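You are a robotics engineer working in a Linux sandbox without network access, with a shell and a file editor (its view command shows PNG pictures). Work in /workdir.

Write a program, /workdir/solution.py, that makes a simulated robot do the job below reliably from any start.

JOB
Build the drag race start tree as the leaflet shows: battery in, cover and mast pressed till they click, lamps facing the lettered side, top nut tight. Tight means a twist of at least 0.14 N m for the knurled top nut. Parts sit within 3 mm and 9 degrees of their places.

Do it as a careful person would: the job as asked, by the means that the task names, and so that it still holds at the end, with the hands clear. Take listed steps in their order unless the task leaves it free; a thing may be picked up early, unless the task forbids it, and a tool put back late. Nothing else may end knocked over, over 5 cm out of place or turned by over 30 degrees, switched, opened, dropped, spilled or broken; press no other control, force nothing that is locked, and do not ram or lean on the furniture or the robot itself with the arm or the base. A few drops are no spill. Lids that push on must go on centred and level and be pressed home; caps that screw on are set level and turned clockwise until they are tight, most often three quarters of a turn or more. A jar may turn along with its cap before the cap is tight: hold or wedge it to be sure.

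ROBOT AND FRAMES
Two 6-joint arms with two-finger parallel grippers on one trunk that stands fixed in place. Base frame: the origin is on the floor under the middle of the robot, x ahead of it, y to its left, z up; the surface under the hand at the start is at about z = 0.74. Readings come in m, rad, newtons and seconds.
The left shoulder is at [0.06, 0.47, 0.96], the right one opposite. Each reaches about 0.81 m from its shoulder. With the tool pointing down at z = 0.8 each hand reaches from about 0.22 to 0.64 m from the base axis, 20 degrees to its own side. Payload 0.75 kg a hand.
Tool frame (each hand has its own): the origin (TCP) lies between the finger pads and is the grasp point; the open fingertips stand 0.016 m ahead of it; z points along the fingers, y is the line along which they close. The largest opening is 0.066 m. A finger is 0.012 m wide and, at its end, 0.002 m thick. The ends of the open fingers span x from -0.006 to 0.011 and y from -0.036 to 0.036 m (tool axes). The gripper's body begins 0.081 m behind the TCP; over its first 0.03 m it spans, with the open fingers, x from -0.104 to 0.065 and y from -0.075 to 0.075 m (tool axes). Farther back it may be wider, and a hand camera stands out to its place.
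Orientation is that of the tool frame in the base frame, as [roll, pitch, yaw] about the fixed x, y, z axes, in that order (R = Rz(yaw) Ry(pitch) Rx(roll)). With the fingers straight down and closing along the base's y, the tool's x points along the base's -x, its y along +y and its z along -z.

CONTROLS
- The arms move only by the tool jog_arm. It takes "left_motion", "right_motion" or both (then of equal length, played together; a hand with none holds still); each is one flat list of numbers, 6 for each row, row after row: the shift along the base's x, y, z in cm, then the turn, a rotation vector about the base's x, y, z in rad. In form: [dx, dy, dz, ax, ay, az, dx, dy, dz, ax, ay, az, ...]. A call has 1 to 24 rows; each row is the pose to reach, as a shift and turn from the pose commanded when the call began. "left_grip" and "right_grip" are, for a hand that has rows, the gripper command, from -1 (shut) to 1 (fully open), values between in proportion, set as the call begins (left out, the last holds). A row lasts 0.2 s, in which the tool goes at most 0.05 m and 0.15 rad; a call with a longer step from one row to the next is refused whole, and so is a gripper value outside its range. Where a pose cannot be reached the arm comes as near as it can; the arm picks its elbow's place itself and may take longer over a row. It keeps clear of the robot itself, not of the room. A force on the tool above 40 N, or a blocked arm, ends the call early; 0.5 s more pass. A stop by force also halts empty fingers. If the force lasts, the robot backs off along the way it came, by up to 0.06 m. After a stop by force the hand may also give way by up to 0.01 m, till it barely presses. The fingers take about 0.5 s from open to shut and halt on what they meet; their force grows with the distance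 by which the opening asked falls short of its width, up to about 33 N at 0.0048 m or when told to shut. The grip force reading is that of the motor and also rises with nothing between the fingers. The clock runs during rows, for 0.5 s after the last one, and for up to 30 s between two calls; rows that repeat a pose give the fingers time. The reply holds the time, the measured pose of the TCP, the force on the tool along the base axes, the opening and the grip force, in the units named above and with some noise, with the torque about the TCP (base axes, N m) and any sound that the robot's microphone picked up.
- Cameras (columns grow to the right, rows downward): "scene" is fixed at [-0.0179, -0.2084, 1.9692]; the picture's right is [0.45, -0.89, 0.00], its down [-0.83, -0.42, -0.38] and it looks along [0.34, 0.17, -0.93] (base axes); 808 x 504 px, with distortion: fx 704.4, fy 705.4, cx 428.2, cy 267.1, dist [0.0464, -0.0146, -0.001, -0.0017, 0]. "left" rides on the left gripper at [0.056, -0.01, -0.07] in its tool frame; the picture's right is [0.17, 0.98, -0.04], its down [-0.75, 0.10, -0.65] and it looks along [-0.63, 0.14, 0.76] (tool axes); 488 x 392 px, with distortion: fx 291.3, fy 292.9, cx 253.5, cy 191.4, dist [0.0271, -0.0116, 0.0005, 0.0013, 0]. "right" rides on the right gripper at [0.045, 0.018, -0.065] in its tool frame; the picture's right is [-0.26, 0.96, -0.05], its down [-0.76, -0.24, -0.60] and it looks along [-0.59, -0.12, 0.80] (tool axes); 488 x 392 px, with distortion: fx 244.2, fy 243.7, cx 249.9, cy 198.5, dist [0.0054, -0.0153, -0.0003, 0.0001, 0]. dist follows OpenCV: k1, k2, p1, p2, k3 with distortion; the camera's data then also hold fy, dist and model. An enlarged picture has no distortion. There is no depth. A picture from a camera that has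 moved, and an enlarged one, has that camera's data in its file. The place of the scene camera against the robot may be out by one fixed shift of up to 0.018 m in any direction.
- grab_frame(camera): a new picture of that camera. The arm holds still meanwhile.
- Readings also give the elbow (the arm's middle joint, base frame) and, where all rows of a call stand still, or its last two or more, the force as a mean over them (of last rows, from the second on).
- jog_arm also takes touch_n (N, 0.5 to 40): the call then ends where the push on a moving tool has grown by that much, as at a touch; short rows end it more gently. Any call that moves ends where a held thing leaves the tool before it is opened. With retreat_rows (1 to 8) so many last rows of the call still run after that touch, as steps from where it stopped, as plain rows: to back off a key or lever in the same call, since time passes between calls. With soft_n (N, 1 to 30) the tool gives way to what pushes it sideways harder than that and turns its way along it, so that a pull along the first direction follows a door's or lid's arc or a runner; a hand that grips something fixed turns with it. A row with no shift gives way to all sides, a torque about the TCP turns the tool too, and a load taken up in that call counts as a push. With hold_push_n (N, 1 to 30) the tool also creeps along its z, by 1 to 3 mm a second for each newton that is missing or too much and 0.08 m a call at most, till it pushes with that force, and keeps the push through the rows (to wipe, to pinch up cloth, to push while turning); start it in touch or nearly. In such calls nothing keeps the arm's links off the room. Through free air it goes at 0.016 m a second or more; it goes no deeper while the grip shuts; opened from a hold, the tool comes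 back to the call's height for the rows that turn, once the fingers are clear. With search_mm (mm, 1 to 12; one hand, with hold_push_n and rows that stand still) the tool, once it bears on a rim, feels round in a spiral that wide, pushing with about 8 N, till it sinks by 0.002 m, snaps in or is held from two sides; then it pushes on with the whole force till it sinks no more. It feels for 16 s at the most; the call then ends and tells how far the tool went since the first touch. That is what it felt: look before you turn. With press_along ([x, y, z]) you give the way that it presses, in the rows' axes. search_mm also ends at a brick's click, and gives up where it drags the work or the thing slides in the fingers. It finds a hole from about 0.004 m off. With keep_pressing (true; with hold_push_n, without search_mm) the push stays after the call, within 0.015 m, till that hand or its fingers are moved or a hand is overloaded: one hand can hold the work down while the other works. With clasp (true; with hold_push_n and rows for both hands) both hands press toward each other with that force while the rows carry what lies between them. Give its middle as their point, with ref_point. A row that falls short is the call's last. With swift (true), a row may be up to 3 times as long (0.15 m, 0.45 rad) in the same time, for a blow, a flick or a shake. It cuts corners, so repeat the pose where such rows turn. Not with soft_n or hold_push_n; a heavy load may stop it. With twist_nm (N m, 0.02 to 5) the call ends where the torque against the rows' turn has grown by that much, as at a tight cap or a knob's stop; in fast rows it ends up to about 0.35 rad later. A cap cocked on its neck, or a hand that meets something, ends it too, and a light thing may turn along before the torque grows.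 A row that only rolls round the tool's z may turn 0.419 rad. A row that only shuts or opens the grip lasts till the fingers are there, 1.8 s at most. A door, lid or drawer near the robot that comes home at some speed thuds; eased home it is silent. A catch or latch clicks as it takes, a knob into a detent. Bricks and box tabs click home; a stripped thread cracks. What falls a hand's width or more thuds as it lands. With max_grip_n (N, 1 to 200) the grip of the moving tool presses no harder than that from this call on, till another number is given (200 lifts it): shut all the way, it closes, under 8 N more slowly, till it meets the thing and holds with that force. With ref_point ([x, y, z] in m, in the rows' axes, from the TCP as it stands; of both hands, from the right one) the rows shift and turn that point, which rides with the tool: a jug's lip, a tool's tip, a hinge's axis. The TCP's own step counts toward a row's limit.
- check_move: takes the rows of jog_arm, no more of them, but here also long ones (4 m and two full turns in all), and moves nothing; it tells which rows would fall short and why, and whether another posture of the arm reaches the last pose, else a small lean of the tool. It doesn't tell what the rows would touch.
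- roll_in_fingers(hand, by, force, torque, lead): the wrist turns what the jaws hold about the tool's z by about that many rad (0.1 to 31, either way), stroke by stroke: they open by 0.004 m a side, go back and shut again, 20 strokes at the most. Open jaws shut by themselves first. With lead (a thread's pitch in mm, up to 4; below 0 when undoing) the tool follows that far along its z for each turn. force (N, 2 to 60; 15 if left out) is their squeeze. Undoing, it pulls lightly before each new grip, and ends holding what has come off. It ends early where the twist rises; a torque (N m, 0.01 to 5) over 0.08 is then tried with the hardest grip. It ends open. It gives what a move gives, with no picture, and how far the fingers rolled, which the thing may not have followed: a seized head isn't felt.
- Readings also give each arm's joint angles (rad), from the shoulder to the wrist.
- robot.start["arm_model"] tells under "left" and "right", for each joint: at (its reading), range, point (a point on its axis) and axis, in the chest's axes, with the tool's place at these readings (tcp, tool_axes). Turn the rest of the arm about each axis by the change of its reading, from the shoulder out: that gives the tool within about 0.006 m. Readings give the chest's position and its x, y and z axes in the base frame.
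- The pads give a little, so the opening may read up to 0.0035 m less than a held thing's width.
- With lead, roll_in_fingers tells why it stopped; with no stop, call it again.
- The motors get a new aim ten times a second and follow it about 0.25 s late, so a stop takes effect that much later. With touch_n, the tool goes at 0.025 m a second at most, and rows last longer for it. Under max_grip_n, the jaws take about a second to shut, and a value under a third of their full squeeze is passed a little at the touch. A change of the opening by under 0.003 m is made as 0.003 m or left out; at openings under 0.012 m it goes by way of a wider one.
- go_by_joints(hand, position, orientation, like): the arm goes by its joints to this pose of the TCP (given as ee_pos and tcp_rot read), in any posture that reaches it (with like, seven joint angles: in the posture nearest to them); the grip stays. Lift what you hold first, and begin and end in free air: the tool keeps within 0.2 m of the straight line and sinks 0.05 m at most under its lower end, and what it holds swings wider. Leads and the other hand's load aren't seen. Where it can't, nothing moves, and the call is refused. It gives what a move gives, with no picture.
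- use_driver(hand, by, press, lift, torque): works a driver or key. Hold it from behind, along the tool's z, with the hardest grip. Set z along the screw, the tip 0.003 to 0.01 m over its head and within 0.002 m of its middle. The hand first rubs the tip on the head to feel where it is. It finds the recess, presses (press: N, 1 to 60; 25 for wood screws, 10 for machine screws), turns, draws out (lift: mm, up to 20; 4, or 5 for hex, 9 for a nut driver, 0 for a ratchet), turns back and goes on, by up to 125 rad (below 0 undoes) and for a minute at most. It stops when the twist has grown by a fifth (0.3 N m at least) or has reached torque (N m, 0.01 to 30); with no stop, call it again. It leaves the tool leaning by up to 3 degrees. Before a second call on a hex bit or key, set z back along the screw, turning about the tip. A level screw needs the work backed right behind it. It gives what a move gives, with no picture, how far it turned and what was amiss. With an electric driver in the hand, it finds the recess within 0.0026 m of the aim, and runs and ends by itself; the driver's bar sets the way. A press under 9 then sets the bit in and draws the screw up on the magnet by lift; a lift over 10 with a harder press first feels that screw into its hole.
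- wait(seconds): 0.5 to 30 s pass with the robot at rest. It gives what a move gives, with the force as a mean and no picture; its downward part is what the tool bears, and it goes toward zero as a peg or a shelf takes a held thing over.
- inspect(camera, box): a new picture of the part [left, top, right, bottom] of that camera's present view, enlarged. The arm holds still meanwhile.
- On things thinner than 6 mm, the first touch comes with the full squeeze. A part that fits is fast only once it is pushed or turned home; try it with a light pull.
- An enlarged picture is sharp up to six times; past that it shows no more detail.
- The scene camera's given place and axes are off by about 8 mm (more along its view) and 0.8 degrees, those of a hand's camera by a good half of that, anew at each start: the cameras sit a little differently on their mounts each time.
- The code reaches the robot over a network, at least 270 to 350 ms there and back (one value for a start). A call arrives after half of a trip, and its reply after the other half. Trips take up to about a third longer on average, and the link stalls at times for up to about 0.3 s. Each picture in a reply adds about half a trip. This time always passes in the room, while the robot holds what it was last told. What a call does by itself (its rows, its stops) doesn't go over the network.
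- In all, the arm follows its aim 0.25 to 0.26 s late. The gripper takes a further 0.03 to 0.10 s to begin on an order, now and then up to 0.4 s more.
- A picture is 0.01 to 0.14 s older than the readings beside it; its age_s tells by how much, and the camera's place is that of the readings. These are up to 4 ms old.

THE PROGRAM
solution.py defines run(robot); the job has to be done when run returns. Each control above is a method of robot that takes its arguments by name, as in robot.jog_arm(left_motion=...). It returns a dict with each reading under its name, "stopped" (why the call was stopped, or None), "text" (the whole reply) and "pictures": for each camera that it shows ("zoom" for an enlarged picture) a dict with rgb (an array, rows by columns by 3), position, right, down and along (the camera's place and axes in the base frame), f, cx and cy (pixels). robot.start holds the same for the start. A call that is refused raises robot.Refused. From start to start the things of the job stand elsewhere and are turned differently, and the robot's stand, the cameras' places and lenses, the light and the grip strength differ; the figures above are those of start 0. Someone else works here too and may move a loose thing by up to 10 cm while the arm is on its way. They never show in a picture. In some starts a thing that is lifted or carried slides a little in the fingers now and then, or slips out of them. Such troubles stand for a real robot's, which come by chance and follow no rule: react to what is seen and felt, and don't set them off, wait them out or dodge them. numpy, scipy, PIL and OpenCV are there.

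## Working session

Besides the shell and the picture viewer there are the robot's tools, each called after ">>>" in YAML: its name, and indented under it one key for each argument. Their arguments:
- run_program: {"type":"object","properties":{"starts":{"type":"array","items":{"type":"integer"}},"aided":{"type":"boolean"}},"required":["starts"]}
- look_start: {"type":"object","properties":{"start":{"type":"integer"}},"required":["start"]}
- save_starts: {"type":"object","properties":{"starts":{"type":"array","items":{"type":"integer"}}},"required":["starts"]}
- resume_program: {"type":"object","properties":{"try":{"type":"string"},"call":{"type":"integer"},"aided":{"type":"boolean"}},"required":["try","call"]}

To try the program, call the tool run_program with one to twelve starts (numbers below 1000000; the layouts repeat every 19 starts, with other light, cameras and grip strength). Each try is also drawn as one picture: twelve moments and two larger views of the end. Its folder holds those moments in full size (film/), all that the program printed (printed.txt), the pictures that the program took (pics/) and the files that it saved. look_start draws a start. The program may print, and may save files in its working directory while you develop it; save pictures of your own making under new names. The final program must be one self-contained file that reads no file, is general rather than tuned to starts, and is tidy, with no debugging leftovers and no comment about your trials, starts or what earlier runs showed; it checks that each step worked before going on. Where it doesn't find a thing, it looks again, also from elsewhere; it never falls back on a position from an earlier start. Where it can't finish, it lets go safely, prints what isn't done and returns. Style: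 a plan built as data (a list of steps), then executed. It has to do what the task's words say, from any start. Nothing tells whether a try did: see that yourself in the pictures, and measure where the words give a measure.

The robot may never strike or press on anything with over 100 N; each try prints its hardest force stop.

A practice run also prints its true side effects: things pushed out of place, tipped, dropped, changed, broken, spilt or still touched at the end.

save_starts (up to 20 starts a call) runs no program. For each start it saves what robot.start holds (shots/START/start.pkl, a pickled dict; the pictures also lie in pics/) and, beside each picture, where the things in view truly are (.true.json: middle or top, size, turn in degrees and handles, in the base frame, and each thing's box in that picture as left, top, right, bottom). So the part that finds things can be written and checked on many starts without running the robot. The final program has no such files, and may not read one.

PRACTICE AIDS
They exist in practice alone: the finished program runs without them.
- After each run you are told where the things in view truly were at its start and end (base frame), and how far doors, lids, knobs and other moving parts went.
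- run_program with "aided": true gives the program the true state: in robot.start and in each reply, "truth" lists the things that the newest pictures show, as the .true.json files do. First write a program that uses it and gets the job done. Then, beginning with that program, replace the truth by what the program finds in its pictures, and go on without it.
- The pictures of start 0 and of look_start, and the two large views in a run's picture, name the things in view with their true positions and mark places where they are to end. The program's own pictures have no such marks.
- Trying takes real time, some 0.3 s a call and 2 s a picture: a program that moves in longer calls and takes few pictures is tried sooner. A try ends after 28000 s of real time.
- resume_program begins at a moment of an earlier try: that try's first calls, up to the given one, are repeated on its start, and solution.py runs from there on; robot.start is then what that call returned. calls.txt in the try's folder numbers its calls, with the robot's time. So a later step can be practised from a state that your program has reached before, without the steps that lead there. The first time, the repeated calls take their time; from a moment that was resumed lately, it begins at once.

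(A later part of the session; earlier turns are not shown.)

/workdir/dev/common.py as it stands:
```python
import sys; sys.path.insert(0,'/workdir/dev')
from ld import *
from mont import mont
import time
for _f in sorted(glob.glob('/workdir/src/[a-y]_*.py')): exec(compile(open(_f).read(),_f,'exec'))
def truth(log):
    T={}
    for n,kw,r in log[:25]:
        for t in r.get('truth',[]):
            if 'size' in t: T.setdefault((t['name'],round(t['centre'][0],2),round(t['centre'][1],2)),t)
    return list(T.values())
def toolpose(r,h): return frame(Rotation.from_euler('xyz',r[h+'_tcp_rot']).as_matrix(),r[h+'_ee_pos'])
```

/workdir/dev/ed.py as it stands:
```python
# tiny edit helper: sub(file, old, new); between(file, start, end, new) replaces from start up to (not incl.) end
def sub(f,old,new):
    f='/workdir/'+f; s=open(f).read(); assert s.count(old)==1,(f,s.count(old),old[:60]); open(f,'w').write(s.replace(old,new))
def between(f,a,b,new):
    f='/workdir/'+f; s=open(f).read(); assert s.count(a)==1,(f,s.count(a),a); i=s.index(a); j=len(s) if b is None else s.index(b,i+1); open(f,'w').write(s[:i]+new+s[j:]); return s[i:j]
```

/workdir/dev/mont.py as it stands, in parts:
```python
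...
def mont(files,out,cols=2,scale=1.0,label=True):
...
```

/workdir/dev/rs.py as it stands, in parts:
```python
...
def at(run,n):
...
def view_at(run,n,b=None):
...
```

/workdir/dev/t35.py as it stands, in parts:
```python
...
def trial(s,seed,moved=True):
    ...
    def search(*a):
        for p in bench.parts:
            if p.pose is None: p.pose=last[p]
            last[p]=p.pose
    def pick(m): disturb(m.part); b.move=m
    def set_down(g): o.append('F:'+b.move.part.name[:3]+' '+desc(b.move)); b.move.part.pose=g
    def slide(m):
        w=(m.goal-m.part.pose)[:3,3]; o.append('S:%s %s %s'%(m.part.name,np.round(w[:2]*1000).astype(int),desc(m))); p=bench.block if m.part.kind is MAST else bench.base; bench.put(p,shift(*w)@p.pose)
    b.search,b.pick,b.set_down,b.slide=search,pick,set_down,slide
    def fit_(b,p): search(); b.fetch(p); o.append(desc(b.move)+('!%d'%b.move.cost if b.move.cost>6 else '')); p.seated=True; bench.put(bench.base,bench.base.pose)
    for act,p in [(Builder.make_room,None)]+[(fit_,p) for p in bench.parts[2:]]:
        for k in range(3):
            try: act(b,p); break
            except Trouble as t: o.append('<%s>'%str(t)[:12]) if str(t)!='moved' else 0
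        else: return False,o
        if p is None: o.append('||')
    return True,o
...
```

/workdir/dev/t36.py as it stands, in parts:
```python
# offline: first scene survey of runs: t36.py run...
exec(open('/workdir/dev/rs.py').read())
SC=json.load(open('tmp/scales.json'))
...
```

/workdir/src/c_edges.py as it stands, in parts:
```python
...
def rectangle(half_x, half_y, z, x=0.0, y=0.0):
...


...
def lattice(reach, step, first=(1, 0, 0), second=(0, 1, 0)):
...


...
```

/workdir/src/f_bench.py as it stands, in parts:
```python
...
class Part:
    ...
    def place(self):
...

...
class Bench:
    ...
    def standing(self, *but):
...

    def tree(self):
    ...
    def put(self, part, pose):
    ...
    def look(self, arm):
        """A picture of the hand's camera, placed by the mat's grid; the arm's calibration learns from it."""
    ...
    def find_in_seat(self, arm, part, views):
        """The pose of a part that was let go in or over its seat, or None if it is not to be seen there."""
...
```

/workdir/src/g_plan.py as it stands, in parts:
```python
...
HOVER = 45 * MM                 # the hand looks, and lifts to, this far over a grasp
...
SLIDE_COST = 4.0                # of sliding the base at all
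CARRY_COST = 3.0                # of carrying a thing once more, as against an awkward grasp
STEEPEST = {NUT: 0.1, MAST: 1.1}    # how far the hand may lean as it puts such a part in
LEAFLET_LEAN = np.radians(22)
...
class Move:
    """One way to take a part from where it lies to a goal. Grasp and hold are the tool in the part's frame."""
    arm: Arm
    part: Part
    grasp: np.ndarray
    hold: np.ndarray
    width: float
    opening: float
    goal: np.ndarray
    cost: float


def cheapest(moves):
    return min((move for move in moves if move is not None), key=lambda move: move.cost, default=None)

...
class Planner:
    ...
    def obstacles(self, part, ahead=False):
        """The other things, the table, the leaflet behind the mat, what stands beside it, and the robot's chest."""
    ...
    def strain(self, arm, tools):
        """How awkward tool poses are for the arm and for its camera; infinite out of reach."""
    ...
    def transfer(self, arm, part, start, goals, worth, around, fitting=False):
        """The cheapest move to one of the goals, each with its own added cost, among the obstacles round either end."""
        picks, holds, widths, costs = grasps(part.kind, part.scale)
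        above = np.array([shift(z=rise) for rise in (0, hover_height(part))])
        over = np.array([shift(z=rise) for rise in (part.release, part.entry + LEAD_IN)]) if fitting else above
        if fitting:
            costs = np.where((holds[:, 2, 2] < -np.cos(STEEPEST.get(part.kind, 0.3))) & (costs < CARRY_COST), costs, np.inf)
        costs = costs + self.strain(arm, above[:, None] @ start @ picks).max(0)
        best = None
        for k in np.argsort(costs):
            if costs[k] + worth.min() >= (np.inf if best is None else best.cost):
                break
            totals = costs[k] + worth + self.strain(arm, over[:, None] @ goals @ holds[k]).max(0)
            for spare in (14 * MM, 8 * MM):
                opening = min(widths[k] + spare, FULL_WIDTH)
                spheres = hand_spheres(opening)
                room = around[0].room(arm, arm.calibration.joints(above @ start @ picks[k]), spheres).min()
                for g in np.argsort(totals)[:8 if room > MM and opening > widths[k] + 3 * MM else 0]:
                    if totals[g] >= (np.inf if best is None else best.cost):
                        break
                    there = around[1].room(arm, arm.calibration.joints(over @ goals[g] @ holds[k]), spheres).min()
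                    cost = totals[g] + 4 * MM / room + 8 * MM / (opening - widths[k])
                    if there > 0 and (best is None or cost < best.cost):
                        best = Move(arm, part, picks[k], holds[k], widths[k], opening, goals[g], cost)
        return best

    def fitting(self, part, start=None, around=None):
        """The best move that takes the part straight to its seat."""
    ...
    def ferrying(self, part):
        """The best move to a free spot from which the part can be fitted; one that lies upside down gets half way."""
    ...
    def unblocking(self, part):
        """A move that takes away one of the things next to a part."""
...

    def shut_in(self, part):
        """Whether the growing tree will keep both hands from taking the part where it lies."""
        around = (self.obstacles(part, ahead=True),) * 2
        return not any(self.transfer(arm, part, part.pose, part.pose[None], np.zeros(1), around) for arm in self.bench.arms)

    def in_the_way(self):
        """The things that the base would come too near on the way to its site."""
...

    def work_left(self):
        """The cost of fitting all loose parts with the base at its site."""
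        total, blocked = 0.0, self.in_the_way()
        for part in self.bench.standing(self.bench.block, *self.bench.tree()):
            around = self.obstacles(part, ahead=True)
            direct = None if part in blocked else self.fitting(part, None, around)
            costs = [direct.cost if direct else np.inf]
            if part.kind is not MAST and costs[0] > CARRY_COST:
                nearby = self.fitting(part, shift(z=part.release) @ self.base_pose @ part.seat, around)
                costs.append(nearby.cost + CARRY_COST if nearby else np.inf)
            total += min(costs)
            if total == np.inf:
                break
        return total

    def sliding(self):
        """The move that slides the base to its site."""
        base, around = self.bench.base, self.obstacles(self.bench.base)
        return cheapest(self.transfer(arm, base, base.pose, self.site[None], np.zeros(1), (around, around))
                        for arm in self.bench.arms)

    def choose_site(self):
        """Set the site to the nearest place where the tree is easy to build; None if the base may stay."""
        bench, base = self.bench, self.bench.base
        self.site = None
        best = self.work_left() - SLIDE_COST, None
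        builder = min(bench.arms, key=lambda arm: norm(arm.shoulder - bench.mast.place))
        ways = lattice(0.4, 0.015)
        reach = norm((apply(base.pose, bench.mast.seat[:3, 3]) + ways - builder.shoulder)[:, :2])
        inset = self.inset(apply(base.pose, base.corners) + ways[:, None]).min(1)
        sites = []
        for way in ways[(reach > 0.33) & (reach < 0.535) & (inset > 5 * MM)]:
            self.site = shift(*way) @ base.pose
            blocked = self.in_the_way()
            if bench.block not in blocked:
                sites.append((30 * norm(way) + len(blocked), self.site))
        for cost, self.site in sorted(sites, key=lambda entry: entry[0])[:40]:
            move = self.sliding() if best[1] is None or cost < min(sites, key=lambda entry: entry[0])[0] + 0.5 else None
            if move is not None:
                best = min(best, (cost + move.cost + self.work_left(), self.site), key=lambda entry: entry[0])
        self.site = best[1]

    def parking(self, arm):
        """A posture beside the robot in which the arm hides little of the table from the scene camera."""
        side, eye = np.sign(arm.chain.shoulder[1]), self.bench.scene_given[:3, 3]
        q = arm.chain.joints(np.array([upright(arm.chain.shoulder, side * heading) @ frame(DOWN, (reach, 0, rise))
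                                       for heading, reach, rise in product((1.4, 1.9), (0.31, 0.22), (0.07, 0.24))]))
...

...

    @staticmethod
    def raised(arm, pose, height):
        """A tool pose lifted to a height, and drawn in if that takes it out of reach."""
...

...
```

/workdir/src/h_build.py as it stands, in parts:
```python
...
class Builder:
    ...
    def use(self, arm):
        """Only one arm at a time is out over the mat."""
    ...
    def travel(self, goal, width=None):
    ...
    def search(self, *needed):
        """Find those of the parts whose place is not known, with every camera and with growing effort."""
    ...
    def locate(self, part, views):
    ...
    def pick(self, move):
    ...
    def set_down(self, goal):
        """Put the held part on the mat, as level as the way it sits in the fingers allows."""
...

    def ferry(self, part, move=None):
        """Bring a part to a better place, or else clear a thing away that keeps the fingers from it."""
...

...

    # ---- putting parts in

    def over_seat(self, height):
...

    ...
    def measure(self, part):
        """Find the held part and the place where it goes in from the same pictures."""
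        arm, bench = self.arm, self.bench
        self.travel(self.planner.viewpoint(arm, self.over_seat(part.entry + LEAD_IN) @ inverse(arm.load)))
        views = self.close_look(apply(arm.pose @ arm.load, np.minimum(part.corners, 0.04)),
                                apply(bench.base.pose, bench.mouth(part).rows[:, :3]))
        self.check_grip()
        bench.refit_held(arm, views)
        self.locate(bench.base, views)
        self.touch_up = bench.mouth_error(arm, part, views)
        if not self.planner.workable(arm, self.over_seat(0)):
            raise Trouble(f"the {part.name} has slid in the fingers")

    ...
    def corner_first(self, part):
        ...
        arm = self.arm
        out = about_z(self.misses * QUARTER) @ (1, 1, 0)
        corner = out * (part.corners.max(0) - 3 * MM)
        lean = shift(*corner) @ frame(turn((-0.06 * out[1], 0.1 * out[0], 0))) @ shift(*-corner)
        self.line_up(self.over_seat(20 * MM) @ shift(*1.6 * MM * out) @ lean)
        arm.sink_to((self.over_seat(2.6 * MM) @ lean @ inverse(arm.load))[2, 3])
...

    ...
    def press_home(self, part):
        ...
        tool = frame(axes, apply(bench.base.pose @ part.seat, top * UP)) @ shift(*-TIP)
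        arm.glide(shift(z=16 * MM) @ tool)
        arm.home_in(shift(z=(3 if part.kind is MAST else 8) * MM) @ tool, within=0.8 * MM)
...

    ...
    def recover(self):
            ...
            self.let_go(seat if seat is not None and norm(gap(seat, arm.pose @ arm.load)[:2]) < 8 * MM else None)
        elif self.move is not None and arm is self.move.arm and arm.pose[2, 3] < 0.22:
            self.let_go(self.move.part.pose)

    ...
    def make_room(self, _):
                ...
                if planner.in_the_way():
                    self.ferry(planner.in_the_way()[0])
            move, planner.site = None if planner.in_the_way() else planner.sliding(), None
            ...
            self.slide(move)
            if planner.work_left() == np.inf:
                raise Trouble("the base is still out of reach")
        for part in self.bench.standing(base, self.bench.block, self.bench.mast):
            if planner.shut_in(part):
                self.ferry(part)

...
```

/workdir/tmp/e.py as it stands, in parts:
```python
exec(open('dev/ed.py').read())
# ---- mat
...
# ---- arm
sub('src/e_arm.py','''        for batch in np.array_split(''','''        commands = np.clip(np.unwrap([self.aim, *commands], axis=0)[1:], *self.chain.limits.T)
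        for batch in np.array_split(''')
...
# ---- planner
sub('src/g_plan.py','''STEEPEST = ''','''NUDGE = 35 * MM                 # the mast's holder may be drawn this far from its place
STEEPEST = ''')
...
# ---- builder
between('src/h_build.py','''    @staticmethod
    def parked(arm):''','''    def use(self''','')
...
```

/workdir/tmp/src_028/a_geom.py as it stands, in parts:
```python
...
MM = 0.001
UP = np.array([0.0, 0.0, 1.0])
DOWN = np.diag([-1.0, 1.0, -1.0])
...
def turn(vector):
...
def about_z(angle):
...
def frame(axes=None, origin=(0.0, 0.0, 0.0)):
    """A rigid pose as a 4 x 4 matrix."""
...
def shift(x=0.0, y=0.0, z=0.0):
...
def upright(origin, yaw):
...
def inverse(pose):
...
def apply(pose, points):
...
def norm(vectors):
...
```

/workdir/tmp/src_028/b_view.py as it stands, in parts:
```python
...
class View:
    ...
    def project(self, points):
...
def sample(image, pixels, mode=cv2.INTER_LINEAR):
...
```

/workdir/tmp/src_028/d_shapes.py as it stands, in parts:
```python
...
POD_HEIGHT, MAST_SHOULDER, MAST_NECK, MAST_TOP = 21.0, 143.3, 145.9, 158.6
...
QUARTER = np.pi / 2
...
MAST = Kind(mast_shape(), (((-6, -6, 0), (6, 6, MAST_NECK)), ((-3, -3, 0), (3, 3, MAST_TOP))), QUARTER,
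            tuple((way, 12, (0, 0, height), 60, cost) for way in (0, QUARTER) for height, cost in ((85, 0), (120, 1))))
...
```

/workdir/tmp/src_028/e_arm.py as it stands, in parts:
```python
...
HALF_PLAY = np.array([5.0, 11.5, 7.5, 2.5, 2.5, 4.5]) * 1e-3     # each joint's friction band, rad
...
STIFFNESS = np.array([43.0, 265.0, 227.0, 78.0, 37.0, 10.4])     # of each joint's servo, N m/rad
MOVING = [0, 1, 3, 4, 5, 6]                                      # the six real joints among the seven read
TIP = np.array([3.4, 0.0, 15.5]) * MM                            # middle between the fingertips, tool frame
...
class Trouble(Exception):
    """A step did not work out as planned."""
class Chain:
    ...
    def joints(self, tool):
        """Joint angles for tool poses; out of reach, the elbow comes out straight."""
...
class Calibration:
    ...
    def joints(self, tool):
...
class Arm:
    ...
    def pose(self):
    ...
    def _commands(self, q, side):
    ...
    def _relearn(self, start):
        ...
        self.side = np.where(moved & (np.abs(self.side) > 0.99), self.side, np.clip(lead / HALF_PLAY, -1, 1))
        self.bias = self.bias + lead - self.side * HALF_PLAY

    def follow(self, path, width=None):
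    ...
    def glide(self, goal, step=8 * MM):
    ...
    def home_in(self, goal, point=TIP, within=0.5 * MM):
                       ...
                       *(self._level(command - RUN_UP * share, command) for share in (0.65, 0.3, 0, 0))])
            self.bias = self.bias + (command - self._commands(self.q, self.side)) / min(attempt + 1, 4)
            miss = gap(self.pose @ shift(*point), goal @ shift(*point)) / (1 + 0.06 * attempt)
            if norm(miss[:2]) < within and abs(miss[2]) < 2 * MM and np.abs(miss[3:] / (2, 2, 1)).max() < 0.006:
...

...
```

```bash
cd /workdir && python3 - <<'E'
exec(open('dev/ed.py').read())
G='src/g_plan.py'; H='src/h_build.py'; A='src/e_arm.py'
sub(A,"        self.bias = self.bias + lead - self.side * HALF_PLAY\n","        self.bias = np.clip(self.bias + lead - self.side * HALF_PLAY, -MOST_LAG, MOST_LAG)\n")
sub(A,"            self.bias = self.bias + (command - self._commands(self.q, self.side)) / min(attempt + 1, 4)\n",
"            lead = command - self._commands(self.q, self.side)\n            self.bias = np.clip(self.bias + lead / min(attempt + 1, 4), -MOST_LAG, MOST_LAG)\n")
sub(A,"MOVING = [","MOST_LAG = 0.035                                                 # of a joint behind its command in free air, rad\nMOVING = [")
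between(G,'    def work_left(','    def sliding(','''    def work(self, part, blocked=False):
        """The cost of fitting a loose part with the base at its site."""
        around = self.obstacles(part, ahead=True)
        direct = None if blocked else self.fitting(part, None, around)
        cost = direct.cost if direct else np.inf
        if part.kind is MAST:
            return min(cost + 3 * max(cost - AWKWARD, 0), 6 * AWKWARD)
        nearby = self.fitting(part, shift(z=part.release) @ self.base_pose @ part.seat, around) if cost > CARRY_COST else None
        return min(cost, nearby.cost + CARRY_COST) if nearby else cost

    def work_left(self):
        blocked = self.in_the_way()
        return sum(self.work(part, part in blocked) for part in self.bench.standing(self.bench.block, *self.bench.tree()))

''')
between(G,'    def choose_site(','    def parking(','''    def choose_site(self):
        """Set the site to the nearest place where the tree is easy to build; None if the base may stay."""
        bench, base = self.bench, self.bench.base
        self.site = None
        best = self.work_left() - SLIDE_COST, None
        ways = lattice(0.4, 0.015)
        sockets = apply(base.pose, bench.mast.seat[:3, 3]) + ways
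        reach = np.min([norm((sockets - arm.shoulder)[:, :2]) for arm in bench.arms], 0)
        inset = self.inset(apply(base.pose, base.corners) + ways[:, None]).min(1)
        sites = []
        for way in ways[(reach > 0.33) & (reach < 0.535) & (inset > 5 * MM) & (norm(ways) > 0.025)]:
            self.site = shift(*way) @ base.pose
            blocked, move = self.in_the_way(), self.sliding()
            if move is not None and bench.block not in blocked:
                cost = 30 * norm(way) + len(blocked) + move.cost
                sites.append((cost + self.work(bench.mast), cost, self.site))
        for _, cost, self.site in sorted(sites, key=lambda entry: entry[0])[:12]:
            best = min(best, (cost + self.work_left(), self.site), key=lambda entry: entry[0])
        self.site = best[1]

''')
sub(G,"STEEPEST = {","AWKWARD = 13.0                  # a move that costs more than this is at the very edge of the arm's reach\nSTEEPEST = {")
sub(G,'''    @staticmethod
    def raised(''','''    def hooks(self, arm, seat):
        """The corners by which the held cover can be hooked on, the easiest first: way out, point and lean."""
        hooks = []
        for out in rectangle(1, 1, 0):
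            corner = out * (self.bench.held.corners.max(0) - 3 * MM)
            lean = shift(*corner) @ frame(turn((-0.06 * out[1], 0.1 * out[0], 0))) @ shift(*-corner)
            hooks.append((seat @ lean @ inverse(arm.load), (out, corner, lean)))
        hooks.sort(key=lambda entry: -arm.calibration.joints(entry[0])[2])
        return [hooks[0][1]] + [hook for tool, hook in hooks[1:] if self.strain(arm, tool) < np.inf]

    def pressing(self, seat, height):
        """The arm and the upright pose with which it can best press on a point over a seat."""
        tools = [seat @ upright(height * UP, side * QUARTER) @ frame(DOWN) @ shift(*-TIP) for side in range(4)]
        return min(product(self.bench.arms, tools), key=lambda entry: (
            self.strain(entry[0], shift(z=HOVER) @ entry[1]), norm(entry[0].shoulder - seat[:3, 3])))

    @staticmethod
    def raised(''')
sub(H,'''        out = about_z(self.misses * QUARTER) @ (1, 1, 0)
        corner = out * (part.corners.max(0) - 3 * MM)
        lean = shift(*corner) @ frame(turn((-0.06 * out[1], 0.1 * out[0], 0))) @ shift(*-corner)
''','''        hooks = self.planner.hooks(arm, self.over_seat(0))
        out, corner, lean = hooks[self.misses % len(hooks)]
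''')
between(H,'''        arm, bench = self.arm, self.bench
        axes = arm.pose[:3, :3]''','        arm.glide(shift(z=16 * MM) @ tool)','''        arm, bench = self.arm, self.bench
        tool, top = arm.pose, part.corners[:, 2].max()
        if part.kind is MAST:
            top = MAST_NECK * MM * part.scale
            arm, tool = self.planner.pressing(bench.base.pose @ part.seat, top)
            self.use(arm)
            self.travel(shift(z=HOVER) @ tool, self.move.opening)
            self.locate(bench.base, [bench.look(arm)])
        tool = frame(tool[:3, :3], apply(bench.base.pose @ part.seat, top * UP)) @ shift(*-TIP)
''')
sub(H,"elif self.move is not None and arm is self.move.arm and arm.pose[2, 3] < 0.22:","elif self.move is not None and arm is not None and arm.pose[2, 3] < 0.21:")
E
export OMP_NUM_THREADS=1; (timeout 570 python3 dev/t35.py 0 -1 15 3 4 9 0 1 2 5 6 > tmp/a.txt 2>&1 &  timeout 570 python3 dev/t35.py 0 -1 7 8 10 11 12 13 14 16 17 18 > tmp/b.txt 2>&1; wait); cat tmp/a.txt tmp/b.txt | cut -c1-190
```

```text
FAIL 15 0 14s F:red l22/0 F:amb l22/0 S:base [-150   90] l28/30 || r26/0 r39/0 r12/15 l22/0 l22/0 l22/0 l22/0 F:amb r22/30 l58/15!7 l22/0 <no way was f> <no way was f> <no way was f>
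ok 3 0 18s F:cov r39/0 F:whi r22/0 F:nut l27/15 S:base [-90 -90] r28/15 || F:bat l26/15 r26/0 r39/0 r12/0 r22/0 r22/15 F:amb l22/0 r22/0 F:amb l22/0 r22/0 F:amb l22/15 r22/15 r22/0 r27/0
ok 4 0 26s || l26/0 F:cov r39/0 l39/0 l12/45!12 l22/15 l22/0 l22/0 l22/0 l22/0 l22/15!6 F:nut r27/15 l27/0
ok 9 0 24s F:bat l26/0 F:amb l22/0 F:nut l27/15 S:base [ -60 -150] l28/0 F:cov l39/32L || l26/0 l39/0 r12/45!12 F:red r22/0 l22/0 l22/0 l22/0 l58/15!6 l22/0 l22/0 l27/0
ok 0 0 25s F:bat r48/11L || r26/0 F:cov l39/0 r39/15 r12/15 F:red l22/0 r22/0 F:gre l22/15 r22/0 F:amb l22/0 r22/0 r22/0 F:amb l22/15 r22/0 F:whi l22/0 r22/0 F:nut r27/30 r27/0
ok 1 0 11s || r26/0 r39/0 r12/0 r22/15 r22/0 r22/15 r22/0 r22/0 r22/0 r27/0
ok 2 0 20s F:cov r39/15 F:amb r22/15 F:amb r58/0 S:base [-180  -60] l28/15 || l26/15 r39/0 r12/0 l22/15 l22/0 r22/0 r22/0 r22/0 l22/0 l26/0
ok 5 0 19s || F:bat l26/0 r26/0 r39/0 r12/0 r22/0 F:gre l22/15 r22/0 r22/0 r22/15 r22/0 F:whi l22/15 r22/0 F:nut r27/15 r27/0
ok 6 0 13s || r26/15 r39/0 r12/0 r22/0 r22/15!6 r22/0 F:amb l58/30 r22/0 r22/0 r58/0 r27/0
ok 7 0 13s || F:bat l26/30 r26/0 r39/0 r12/0 r22/0 r22/15 r22/15 r22/15 r22/0 r22/0 F:nut r27/15 r27/0
ok 8 0 17s F:red l22/0 F:amb r22/0 S:base [-135  -15] l28/15 || r26/0 F:cov l39/19L l39/15 r12/15 l22/0 l22/0 r22/15 l22/0 r22/15 l22/0 l27/0
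ok 10 0 18s F:cov r39/0 F:whi r22/0 S:base [-75 -75] r28/15 || F:bat l26/0 r26/15 r39/0 r12/0 F:red l22/0 r22/0 r58/15!8 F:amb l22/0 r22/0 r22/0 F:amb l22/0 r22/0 r22/0 r27/0
ok 11 0 23s F:cov r39/15 F:amb r22/0 S:base [-150  -75] r28/30 || F:bat l26/0 r26/0 r39/0 r12/0 F:red l22/0 r22/0 r22/0 r22/15!6 r22/0 r22/15!6 F:whi l22/0 r22/0 r27/0
ok 12 0 13s || r26/0 r39/0 r12/0 r22/0 r22/0 r22/0 r22/0 r22/0 F:whi l22/0 r22/0 F:nut l27/15 r27/0
ok 13 0 21s S:base [-60 -60] r28/0 || r26/0 F:cov r61/15 r39/0 r12/0 r22/0 F:gre l22/0 r22/0 r58/0 r22/0 r22/0 r22/0 F:nut l27/0 r27/0
ok 14 0 27s F:cov r39/0 S:base [-45   0] r28/0 || r26/0 r39/0 r12/0 F:red l22/0 r22/0 F:gre l22/0 r22/0 F:amb l22/0 r22/0 F:amb l58/15 r22/0 F:amb l22/15 r22/0 r22/0 r27/0
ok 16 0 17s || r26/0 r39/15 r12/0 r22/0 F:gre l22/0 r22/0 r22/0 r22/0 r22/0 r22/0 F:nut r27/15 r27/0
ok 17 0 17s F:bat l26/0 F:amb l22/0 F:whi l22/19L S:base [-135  -60] l28/15 || l26/0 r39/0 r12/0 l22/0 r22/15 l22/0 r22/15 l22/0 l22/0 r27/0
ok 18 0 21s S:base [-105  -15] r28/15 || l26/0 l39/0 r12/0 r58/0 l22/0 l22/0 r22/0 l58/15!6 l22/0 l27/0
```

```bash
cd /workdir && python3 - <<'E'
exec(open('dev/ed.py').read())
G='src/g_plan.py'
sub(G,"AWKWARD = 13.0                  # a move that costs more than this is at the very edge of the arm's reach","AWKWARD = 9.0                   # a move that costs more than this is near the edge of the arm's reach")
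sub(G,'''        reach = np.min([norm((sockets - arm.shoulder)[:, :2]) for arm in bench.arms], 0)
''','''        arms = sorted(bench.arms, key=lambda arm: norm(arm.shoulder - bench.mast.place))
        by_mast, by_other = (abs(norm((sockets - arm.shoulder)[:, :2]) - 0.435) < 0.1 for arm in arms)
''')
sub(G,'''        for way in ways[(reach > 0.33) & (reach < 0.535) & (inset > 5 * MM) & (norm(ways) > 0.025)]:
            self.site = shift(*way) @ base.pose
''','''        for k in np.flatnonzero((by_mast | by_other) & (inset > 5 * MM) & (norm(ways) > 0.025)):
            self.site = shift(*ways[k]) @ base.pose
''')
sub(G,"cost = 30 * norm(way) + len(blocked) + move.cost","cost = 30 * norm(ways[k]) + len(blocked) + move.cost + (0 if by_mast[k] else 4 * CARRY_COST)")
E
export OMP_NUM_THREADS=1; (timeout 570 python3 dev/t35.py 0 -2 15 3 4 9 2 > tmp/a.txt 2>&1 &  timeout 570 python3 dev/t35.py 0 -2 8 10 11 13 14 17 18 > tmp/b.txt 2>&1; wait); cat tmp/a.txt tmp/b.txt | sort -k2,2n | cut -c1-190
```

```text
ok 2 0 22s F:cov r39/15 F:amb r22/15 F:amb r58/0 S:base [-180  -60] l28/15 || l26/15 r39/0 r12/0 l22/15 l22/0 r22/0 r22/0 r22/0 l22/0 l26/0
ok 2 1 22s F:cov r39/15 F:amb r22/15 F:amb r58/0 S:base [-180  -60] l28/15 || l26/15 r39/0 r12/0 l22/0 l22/0 r22/0 r22/0 r22/0 l22/0 l26/0
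ok 3 0 17s F:cov r39/0 F:whi r22/0 F:nut l27/15 S:base [-90 -90] r28/15 || F:bat l26/15 r26/0 r39/0 r12/0 r22/0 r22/15 F:amb l22/0 r22/0 F:amb l22/0 r22/0 F:amb l22/15 r22/15 r22/0 r27/0
ok 3 1 21s F:cov r39/0 F:whi r22/0 F:nut r27/15 S:base [-90 -75] r28/15 || F:bat l26/0 r26/15 r39/0 r12/0 r22/0 r22/15 F:amb l22/0 r22/0 F:amb l22/0 r22/0 F:amb l22/0 r22/0 r22/0 r27/0
ok 4 0 26s || l26/0 F:cov r39/0 l39/0 l12/45!12 l22/15 l22/0 l22/0 l22/0 l22/0 l22/15!6 F:nut r27/15 l27/0
ok 4 1 27s || l26/0 F:cov r39/0 l39/0 l12/45!12 l22/15 l22/0 l22/0 l22/0 l22/0 l22/15!6 F:nut r27/15 l27/0
ok 8 0 21s F:bat r26/0 F:red l22/0 F:amb r22/0 S:base [-135 -105] l28/15 || r26/0 F:cov l39/19L r39/0 r12/0 l22/15 l22/15 r22/0 l22/15 r22/0 F:whi l22/0 l22/15 F:nut l27/15 r27/0
ok 8 1 23s F:bat r26/0 F:red l22/0 F:amb r22/0 S:base [-135 -105] l28/15 || r26/0 F:cov l39/19L r39/0 r12/0 l22/15 l22/15 r22/0 l22/15 r22/0 F:whi l22/0 l22/15 F:nut l27/15 r27/0
FAIL 9 0 40s F:bat l26/30 <no way was f> <no way was f> <no way was f>
FAIL 9 1 39s F:bat l26/30 <no way was f> <no way was f> <no way was f>
ok 10 0 17s F:cov r39/0 F:whi r22/0 S:base [-75 -75] r28/15 || F:bat l26/0 r26/15 r39/0 r12/0 F:red l22/0 r22/0 r58/15!8 F:amb l22/0 r22/0 r22/0 F:amb l22/0 r22/0 r22/0 r27/0
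ok 10 1 18s F:cov r39/0 F:whi r22/0 S:base [-75 -75] r28/15 || F:bat l26/0 r26/15 r39/0 r12/0 F:red l22/0 r22/0 r58/15!8 F:amb l22/0 r22/0 r22/0 F:amb l22/0 r22/0 r22/0 r27/0
ok 11 0 23s F:cov r39/15 F:amb r22/0 S:base [-150  -75] r28/30 || F:bat l26/0 r26/0 r39/0 r12/0 F:red l22/0 r22/0 r22/0 r22/15!6 r22/0 r22/15!6 F:whi l22/0 r22/0 r27/0
ok 11 1 22s F:cov r39/15 F:amb r22/0 S:base [-150  -75] r28/45 || F:bat l26/0 r26/0 r39/0 r12/0 F:red l22/0 r22/0 r22/0 r22/15!6 r22/0 F:amb l22/0 r22/0 F:whi l22/0 r22/0 r27/0
ok 13 0 22s S:base [-60 -60] r28/0 || r26/0 F:cov r61/15 r39/0 r12/0 r22/0 F:gre l22/0 r22/0 r58/0 r22/0 r22/0 r22/0 F:nut l27/0 r27/0
ok 13 1 21s S:base [-60 -60] r28/0 || r26/0 F:cov r61/15 r39/0 r12/0 r22/0 F:gre l22/0 r22/0 r58/0 r22/0 r22/0 r22/0 F:nut l27/0 r27/0
ok 14 0 29s F:cov r39/0 S:base [-45   0] r28/0 || r26/0 r39/0 r12/0 F:red l22/0 r22/0 F:gre l22/0 r22/0 F:amb l22/0 r22/0 F:amb l58/15 r22/0 F:amb l22/15 r22/0 r22/0 r27/0
ok 14 1 27s F:cov r39/0 S:base [-45   0] r28/0 || r26/0 r39/0 r12/0 F:red l22/0 r22/0 F:gre l22/0 r22/0 F:amb l22/0 r22/0 F:amb l22/15 r22/0 F:amb l22/15 r22/0 r22/0 r27/0
ok 15 0 15s F:bat r26/0 F:amb r22/0 S:base [-150  -45] l28/30 || r26/0 r39/0 r12/15 r22/0 F:gre l22/0 r22/0 F:amb l22/0 r22/0 F:amb l22/0 r22/0 r22/0 F:whi l22/0 r22/0 r27/0
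ok 15 1 16s F:bat r26/0 F:amb r22/0 S:base [-150  -45] l28/30 || r26/0 r39/0 r12/15 r22/0 F:gre l22/0 r22/0 F:amb l22/0 r22/0 F:amb l22/0 r22/0 r22/0 F:whi l22/0 r22/0 r27/0
FAIL 17 0 59s F:bat r26/19L F:amb r22/0 F:amb r22/0 F:amb r22/0 F:amb r22/0 F:amb r22/0 F:amb r22/0 F:amb r22/0 F:amb r22/0 F:amb r22/0 F:amb r22/0 F:amb r22/0 <there is no > F:amb r22/0 F:a
FAIL 17 1 57s F:bat r48/15 F:amb r22/0 F:amb r22/0 F:amb r22/0 F:amb r22/0 F:amb r22/0 F:amb r22/0 F:amb r22/0 F:amb r22/0 F:amb r22/0 F:amb r22/0 F:amb r22/0 <there is no > F:amb r22/0 F:am
ok 18 0 22s S:base [-105  -15] r28/15 || l26/0 l39/0 r12/0 r58/0 l22/0 l22/0 r22/0 l58/15!6 l22/0 l27/0
ok 18 1 22s S:base [-105  -15] r28/15 || l26/0 l39/0 r12/0 r58/0 l22/0 l22/0 r22/0 l58/15!6 l22/0 l27/0
```

```bash
cd /workdir && python3 - <<'E'
exec(open('dev/ed.py').read())
G='src/g_plan.py'; H='src/h_build.py'
sub(G,"    cost: float\n\n\ndef cheapest","    cost: float\n    fits: bool        # whether the goal is the part's seat\n\n\ndef cheapest")
sub(G,"opening, goals[g], cost)","opening, goals[g], cost, fitting)")
sub(G,'''    def shut_in(''','''    def next_move(self, part, ferried):
        """The move that fits the part, or one that prepares for that; None if there is neither."""
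        direct = self.fitting(part)
        if direct is not None and (ferried or direct.cost < 2 * CARRY_COST):
            return direct
        detour = self.ferrying(part)
        if direct is not None and (detour is None or direct.cost < detour.cost + CARRY_COST):
            return direct
        return detour or self.unblocking(part)

    def shut_in(''')
sub(G,'''    def choose_site(''','''    def rehearse(self, site):
        """Go through the job in thought with the base at a site; gives the number of parts that it gets stuck on."""
        bench, self.site = self.bench, site
        before, stuck = [(part, part.pose, part.seated) for part in bench.parts], 0
        for part in self.in_the_way():
            move = self.ferrying(part)
            stuck += len(bench.parts) * (move is None)
            part.pose = move.goal if move else None
        bench.put(bench.base, self.base_pose)
        self.site = None
        for part in bench.standing(bench.block, *bench.tree()):
            for ferried in range(4):
                move = self.next_move(part, ferried)
                if move is None or move.fits:
                    break
                move.part.pose = move.goal
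            stuck += not (move is not None and move.fits or self.shut_in(part))
            part.pose, part.seated = bench.base.pose @ part.seat, True
        for part, pose, seated in before:
            part.pose, part.seated = pose, seated
        return stuck

    def choose_site(''')
sub(G,"        best = self.work_left() - SLIDE_COST, None\n","        choices = [(self.work_left() - SLIDE_COST, None)]\n")
between(G,"        for _, cost, self.site in sorted(sites",'    def parking(','''        for _, cost, self.site in sorted(sites, key=lambda entry: entry[0]):
            if len(choices) < 12 and all(norm((self.site - site)[:3, 3]) > 0.02 for _, site in choices[1:]):
                choices.append((cost + self.work_left(), self.site))
        tried = []
        for _, site in sorted(choices, key=lambda entry: entry[0]):
            tried.append((self.rehearse(site), site))
            if not tried[-1][0]:
                break
        self.site = min(tried, key=lambda entry: entry[0])[1]

''')
between(H,'    def ferry(self','    # ---- putting parts in','''    def ferry(self, part, move):
        """Make a move that brings a part, or a thing that keeps the fingers from it, to a better place."""
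        if move is None:
            self.bench.put(part, None)
            raise Trouble(f"no way was found to move the {part.name}")
        self.pick(move)
        self.set_down(move.goal)
        self.search(part, move.part)

    def take_aside(self, part):
        self.ferry(part, self.planner.ferrying(part) or self.planner.unblocking(part))

    def fetch(self, part):
        """Take the part in a grasp with which it can be fitted."""
        for ferried in range(5):
            move = self.planner.next_move(part, ferried)
            if move is not None and move.fits:
                self.twin = inverse(self.bench.base.pose) @ move.goal
                return self.pick(move)
            self.ferry(part, move)
        raise Trouble(f"the {part.name} cannot be grasped")

''')
sub(H,"self.ferry(planner.in_the_way()[0])","self.take_aside(planner.in_the_way()[0])")
sub(H,'''            if planner.shut_in(part):
                self.ferry(part)''','''            if planner.shut_in(part):
                self.take_aside(part)''')
sub('dev/t35.py',"    b.search,b.pick","    _r=b.planner.rehearse\n    def reh(s): r=_r(s); o.append('R%d'%r); return r\n    b.planner.rehearse=reh\n    b.search,b.pick")
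E
export OMP_NUM_THREADS=1; (timeout 570 python3 dev/t35.py 0 -4 9 17 > tmp/a.txt 2>&1 &  timeout 570 python3 dev/t35.py 0 -1 > tmp/b.txt 2>&1; wait); cat tmp/a.txt tmp/b.txt | sort -k2,2n | cut -c1-170
```

```text
ok 0 0 38s R0 F:bat r48/11L || r26/0 F:cov l39/0 r39/15 r12/15 F:red l22/0 r22/0 F:gre l22/15 r22/0 F:amb l22/0 r22/0 r22/0 F:amb l22/15 r22/0 F:whi l22/0 r22/0 F:nut r27
ok 1 0 11s R0 || r26/0 r39/0 r12/0 r22/15 r22/0 r22/15 r22/0 r22/0 r22/0 r27/0
ok 2 0 24s R0 F:cov r39/15 F:amb r22/15 F:amb r58/0 S:base [-180  -60] l28/15 || l26/15 r39/0 r12/0 l22/15 l22/0 r22/0 r22/0 r22/0 l22/0 l26/0
ok 3 0 25s R0 F:cov r39/0 F:whi r22/0 F:nut l27/15 S:base [-105  -90] r28/15 || F:bat l26/15 r26/0 r39/0 r12/0 r22/0 r22/15 F:amb l22/0 r22/0 F:amb l22/0 r22/0 F:amb l22/
ok 4 0 35s R0 || l26/0 F:cov r39/0 l39/0 l12/45!12 l22/15 l22/0 l22/0 l22/0 l22/0 l22/15!6 F:nut r27/15 l27/0
ok 5 0 28s R0 || F:bat l26/0 r26/0 r39/0 r12/0 r22/0 F:gre l22/15 r22/0 r22/0 r22/15 r22/0 F:whi l22/15 r22/0 F:nut r27/15 r27/0
ok 6 0 17s R0 || r26/15 r39/0 r12/0 r22/0 r22/15!6 r22/0 F:amb l58/30 r22/0 r22/0 r58/0 r27/0
ok 7 0 17s R0 || F:bat l26/30 r26/0 r39/0 r12/0 r22/0 r22/15 r22/15 r22/15 r22/0 r22/0 F:nut r27/15 r27/0
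ok 8 0 31s R0 F:bat r26/0 F:red l22/0 F:amb r22/0 S:base [-135  -90] l28/15 || r26/0 F:cov l39/19L r39/0 r12/0 l22/15 l22/15 r22/0 l22/15 r22/0 F:whi l22/0 l22/15 F:nut l
ok 9 0 37s R36 R0 F:bat l26/0 F:amb l22/0 F:amb l22/0 F:nut l27/15 S:base [ -75 -180] l28/0 F:cov l39/32L || F:bat l48/0 l26/0 l39/0 r12/30!8 F:red r22/0 l22/0 l22/0 l22/
ok 9 0 38s R36 R0 F:bat l26/0 F:amb l22/0 F:amb l22/0 F:nut l27/15 S:base [ -75 -180] l28/0 F:cov l39/32L || F:bat l48/0 l26/0 l39/0 r12/30!8 F:red r22/0 l22/0 l22/0 l22/
ok 9 1 41s R36 R0 F:bat l26/0 F:gre l22/0 F:amb l22/0 F:amb l22/0 F:whi l22/0 S:base [-120 -195] l28/0 F:cov l39/32L || l26/0 l39/0 r12/30!8 F:red r22/0 l22/15 l22/0 l22/
ok 9 2 39s R36 R0 F:bat l26/0 F:amb l22/0 F:amb l22/0 F:nut l27/15 S:base [ -75 -180] l28/0 F:cov l39/32L || F:bat l48/0 l26/0 l39/0 r12/30!8 F:red r22/0 l22/0 l22/0 l22/
ok 9 3 41s R36 R0 F:bat l26/0 F:gre l22/0 F:amb l22/0 F:amb l22/0 F:whi l22/0 S:base [-120 -195] l28/0 F:cov l39/32L || l26/0 l39/0 r12/30!8 F:red r22/0 l22/15 l22/0 l22/
ok 10 0 25s R0 F:cov r39/0 F:gre r22/11L F:amb r22/0 F:whi r58/0 S:base [ -75 -120] r28/15 || F:bat l26/0 r26/0 r39/0 r12/0 F:red l22/15 r22/0 r22/0 r22/15!6 r22/0 F:amb 
ok 11 0 31s R0 F:cov r39/15 F:amb r22/0 S:base [-135  -75] r28/30 || F:bat l26/0 r26/0 r39/0 r12/0 F:red l22/0 r22/0 r22/0 F:amb l22/0 r22/0 r22/0 F:amb l22/0 r22/0 F:whi
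ok 12 0 19s R0 || r26/0 r39/0 r12/0 r22/0 r22/0 r22/0 r22/0 r22/0 F:whi l22/0 r22/0 F:nut l27/15 r27/0
ok 13 0 28s R0 S:base [-45 -60] r28/0 || r26/0 F:cov r61/15 r39/0 r12/0 r22/0 F:gre l22/0 r22/0 r58/0 r22/0 r22/0 r22/0 F:nut l27/0 r27/0
ok 14 0 49s R0 F:bat r26/0 F:cov r39/0 S:base [-60   0] r28/0 || r26/0 r39/0 r12/0 F:red l22/0 r22/0 F:gre l22/0 r22/0 F:amb l22/0 r22/0 F:amb l58/15 r22/0 F:amb l22/15 r
ok 15 0 22s R0 F:bat r26/0 F:amb r22/0 S:base [-150  -45] l28/30 || r26/0 r39/0 r12/15 r22/0 F:gre l22/0 r22/0 F:amb l22/0 r22/0 F:amb l22/0 r22/0 r22/0 F:whi l22/0 r22/0
ok 16 0 22s R0 || r26/0 r39/15 r12/0 r22/0 F:gre l22/0 r22/0 r22/0 r22/0 r22/0 r22/0 F:nut r27/15 r27/0
ok 17 0 45s R12 R12 R0 F:amb r22/0 F:whi r22/0 F:nut r27/0 S:base [ -75 -135] l28/15 || F:bat l26/0 r26/0 r39/0 r12/0 F:red l22/0 r22/0 r22/0 F:amb l22/15 r22/0 r22/0 F:a
ok 17 0 46s R12 R12 R0 F:amb r22/0 F:whi r22/0 F:nut r27/0 S:base [ -75 -135] l28/15 || F:bat l26/0 r26/0 r39/0 r12/0 F:red l22/0 r22/0 r22/0 F:amb l22/15 r22/0 r22/0 F:a
ok 17 1 45s R12 R12 R0 F:amb r22/0 F:whi r22/0 F:nut r27/0 S:base [ -75 -135] l28/15 || F:bat l26/0 r26/0 r39/0 r12/0 F:red l22/0 r22/0 r22/0 F:amb l22/15 r22/0 r22/0 F:a
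ok 17 2 46s R12 R12 R0 F:amb r22/0 F:whi r22/0 F:nut r27/0 S:base [ -75 -135] l28/15 || F:bat l26/0 r26/0 r39/0 r12/0 F:red l22/0 r22/0 r22/0 F:amb l22/15 r22/0 r22/0 F:a
ok 17 3 40s R0 F:amb r22/0 F:whi r22/0 F:nut r27/0 S:base [ -75 -135] l28/15 || F:bat l26/0 r26/0 r39/0 r12/0 F:red l22/0 r22/0 r22/0 F:amb l22/15 r22/0 r22/0 F:amb l22/0
ok 18 0 25s R0 S:base [-105  -15] r28/15 || l26/0 l39/0 r12/0 r58/0 l22/0 l22/0 r22/0 l58/15!6 l22/0 l27/0
```

```bash
cd /workdir && python3 - <<'E'
exec(open('dev/ed.py').read())
sub('src/h_build.py','''            if planner.work_left() == np.inf:
                raise Trouble("the base is still out of reach")
''','')
E
python3 dev/mont.py tmp/m.png 3 1.2 runs/028_start210/dbg_0053_held.jpg runs/028_start209/dbg_0103_held.jpg runs/028_start215/dbg_0054_held.jpg runs/028_start216/dbg_0140_held.jpg runs/028_start218/dbg_0097_held.jpg runs/028_start214/dbg_0109_held.jpg
```

```text
(no output)
```

View /workdir/tmp/m.png

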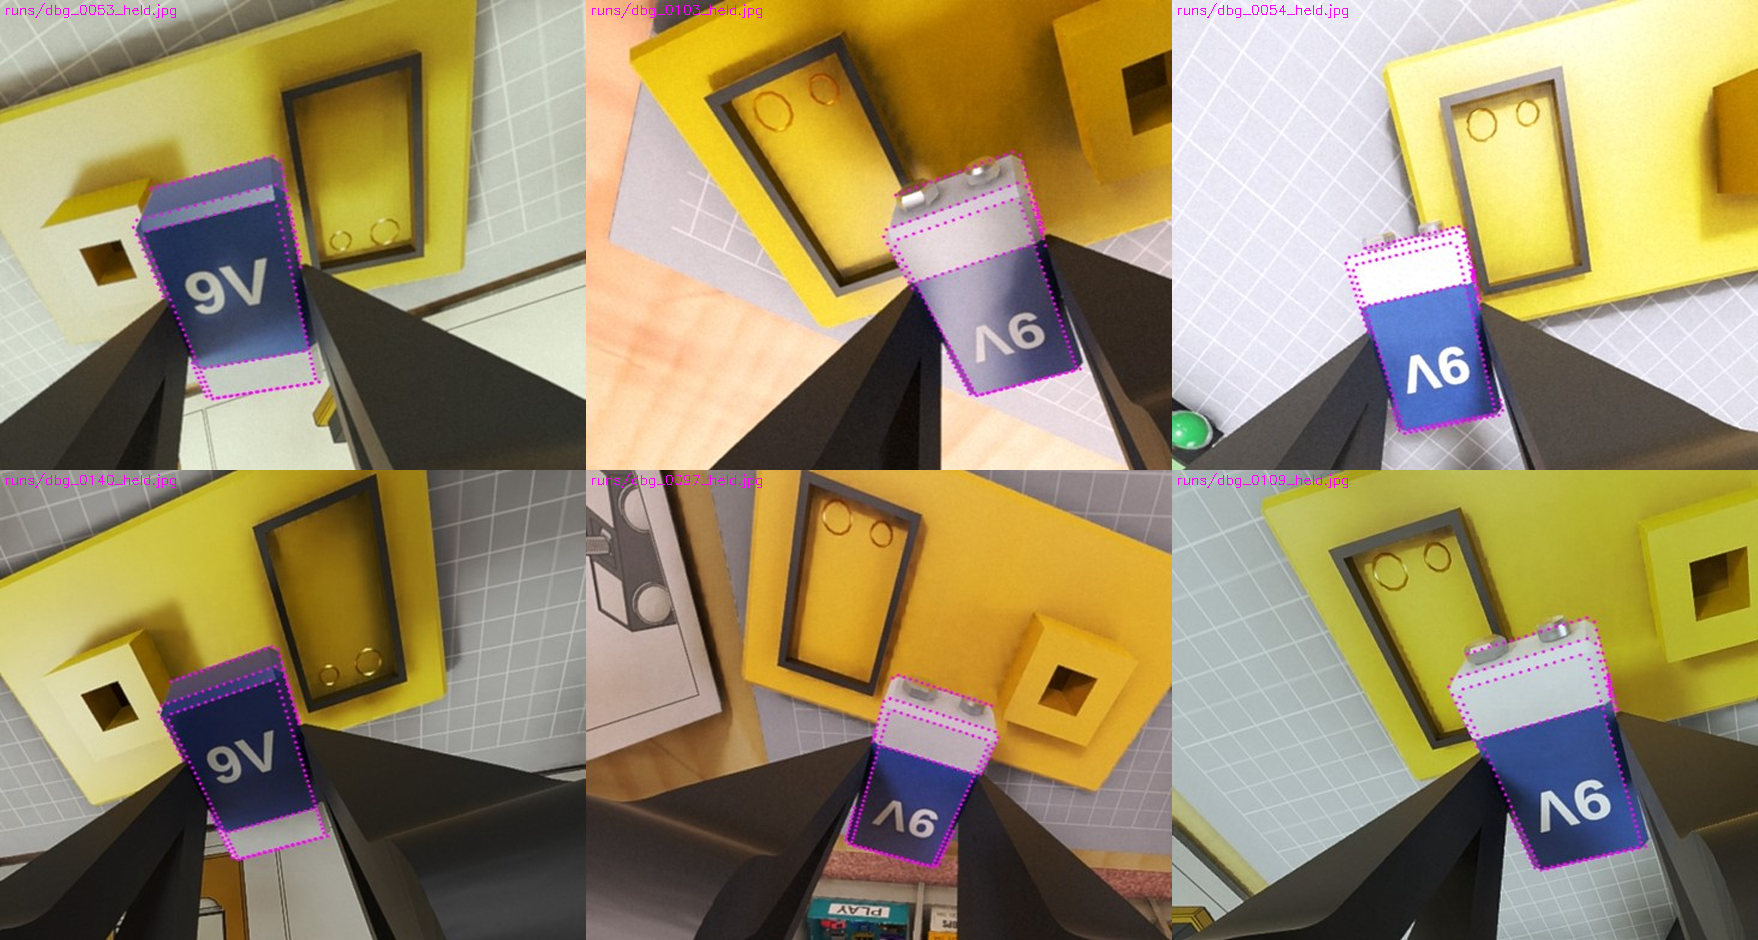

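```bash
cd /workdir && cat > tmp/x.py <<'E'
exec(open('/workdir/dev/rs.py').read())
ims=[]
def rect(v,p,o,u,w,U,W,k=12):
    a,b=np.meshgrid(np.arange(*U,1/k),np.arange(*W,1/k)); P=(np.array(o)+a[...,None]*np.array(u)+b[...,None]*np.array(w))*MM*p.scale
    im=sample(v.rgb,v.project(apply(p.pose,P)),cv2.INTER_CUBIC)[:,:,::-1].copy()
    for t in range(-30,31,5):
        if U[0]<t<U[1]: x=int((t-U[0])*k); im[::6,x]=(0,0,255); cv2.putText(im,str(t),(x,12),0,0.4,(0,0,255))
        if W[0]<t<W[1]: y=int((t-W[0])*k); im[y,::6]=(0,0,255); cv2.putText(im,str(t),(0,y),0,0.4,(0,0,255))
    return im
for run,n in (('028_start210',102),('028_start214',123),('028_start208',90)):
    b,_=at(run,n); p=b.bench.parts[2]; v=view_at(run,n,b); p.pose=b.bench.find_in_seat(b.arm,p,[v]); ims.append(rect(v,p,(0,0,17.4),(-1,0,0),(0,1,0),(-18,18),(-29,28)))
fr=[]
for run,n in (('028_start214',109),('028_start209',103)):
    b,_=at(run,n); p=b.bench.parts[2]; v=view_at(run,n,b); p.pose=b.arm.pose@b.arm.load; fr.append(rect(v,p,(0,-21.5,0),(-1,0,0),(0,0,1),(-18,18),(-7,21)))
mont(ims+[np.vstack(fr)],'tmp/m.png',4)
E
OMP_NUM_THREADS=1 python3 tmp/x.py
```

```text
Traceback (most recent call last):
  File "/workdir/tmp/x.py", line 11, in <module>
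    b,_=at(run,n); p=b.bench.parts[2]; v=view_at(run,n,b); p.pose=b.bench.find_in_seat(b.arm,p,[v]); ims.append(rect(v,p,(0,0,17.4),(-1,0,0),(0,1,0),(-18,18),(-29,28)))
        ~~^^^^^^^
  File "<string>", line 8, in at
  File "<string>", line 27, in _restore
  File "<string>", line 23, in dec
TypeError: Move.__init__() missing 1 required positional argument: 'fits'
```

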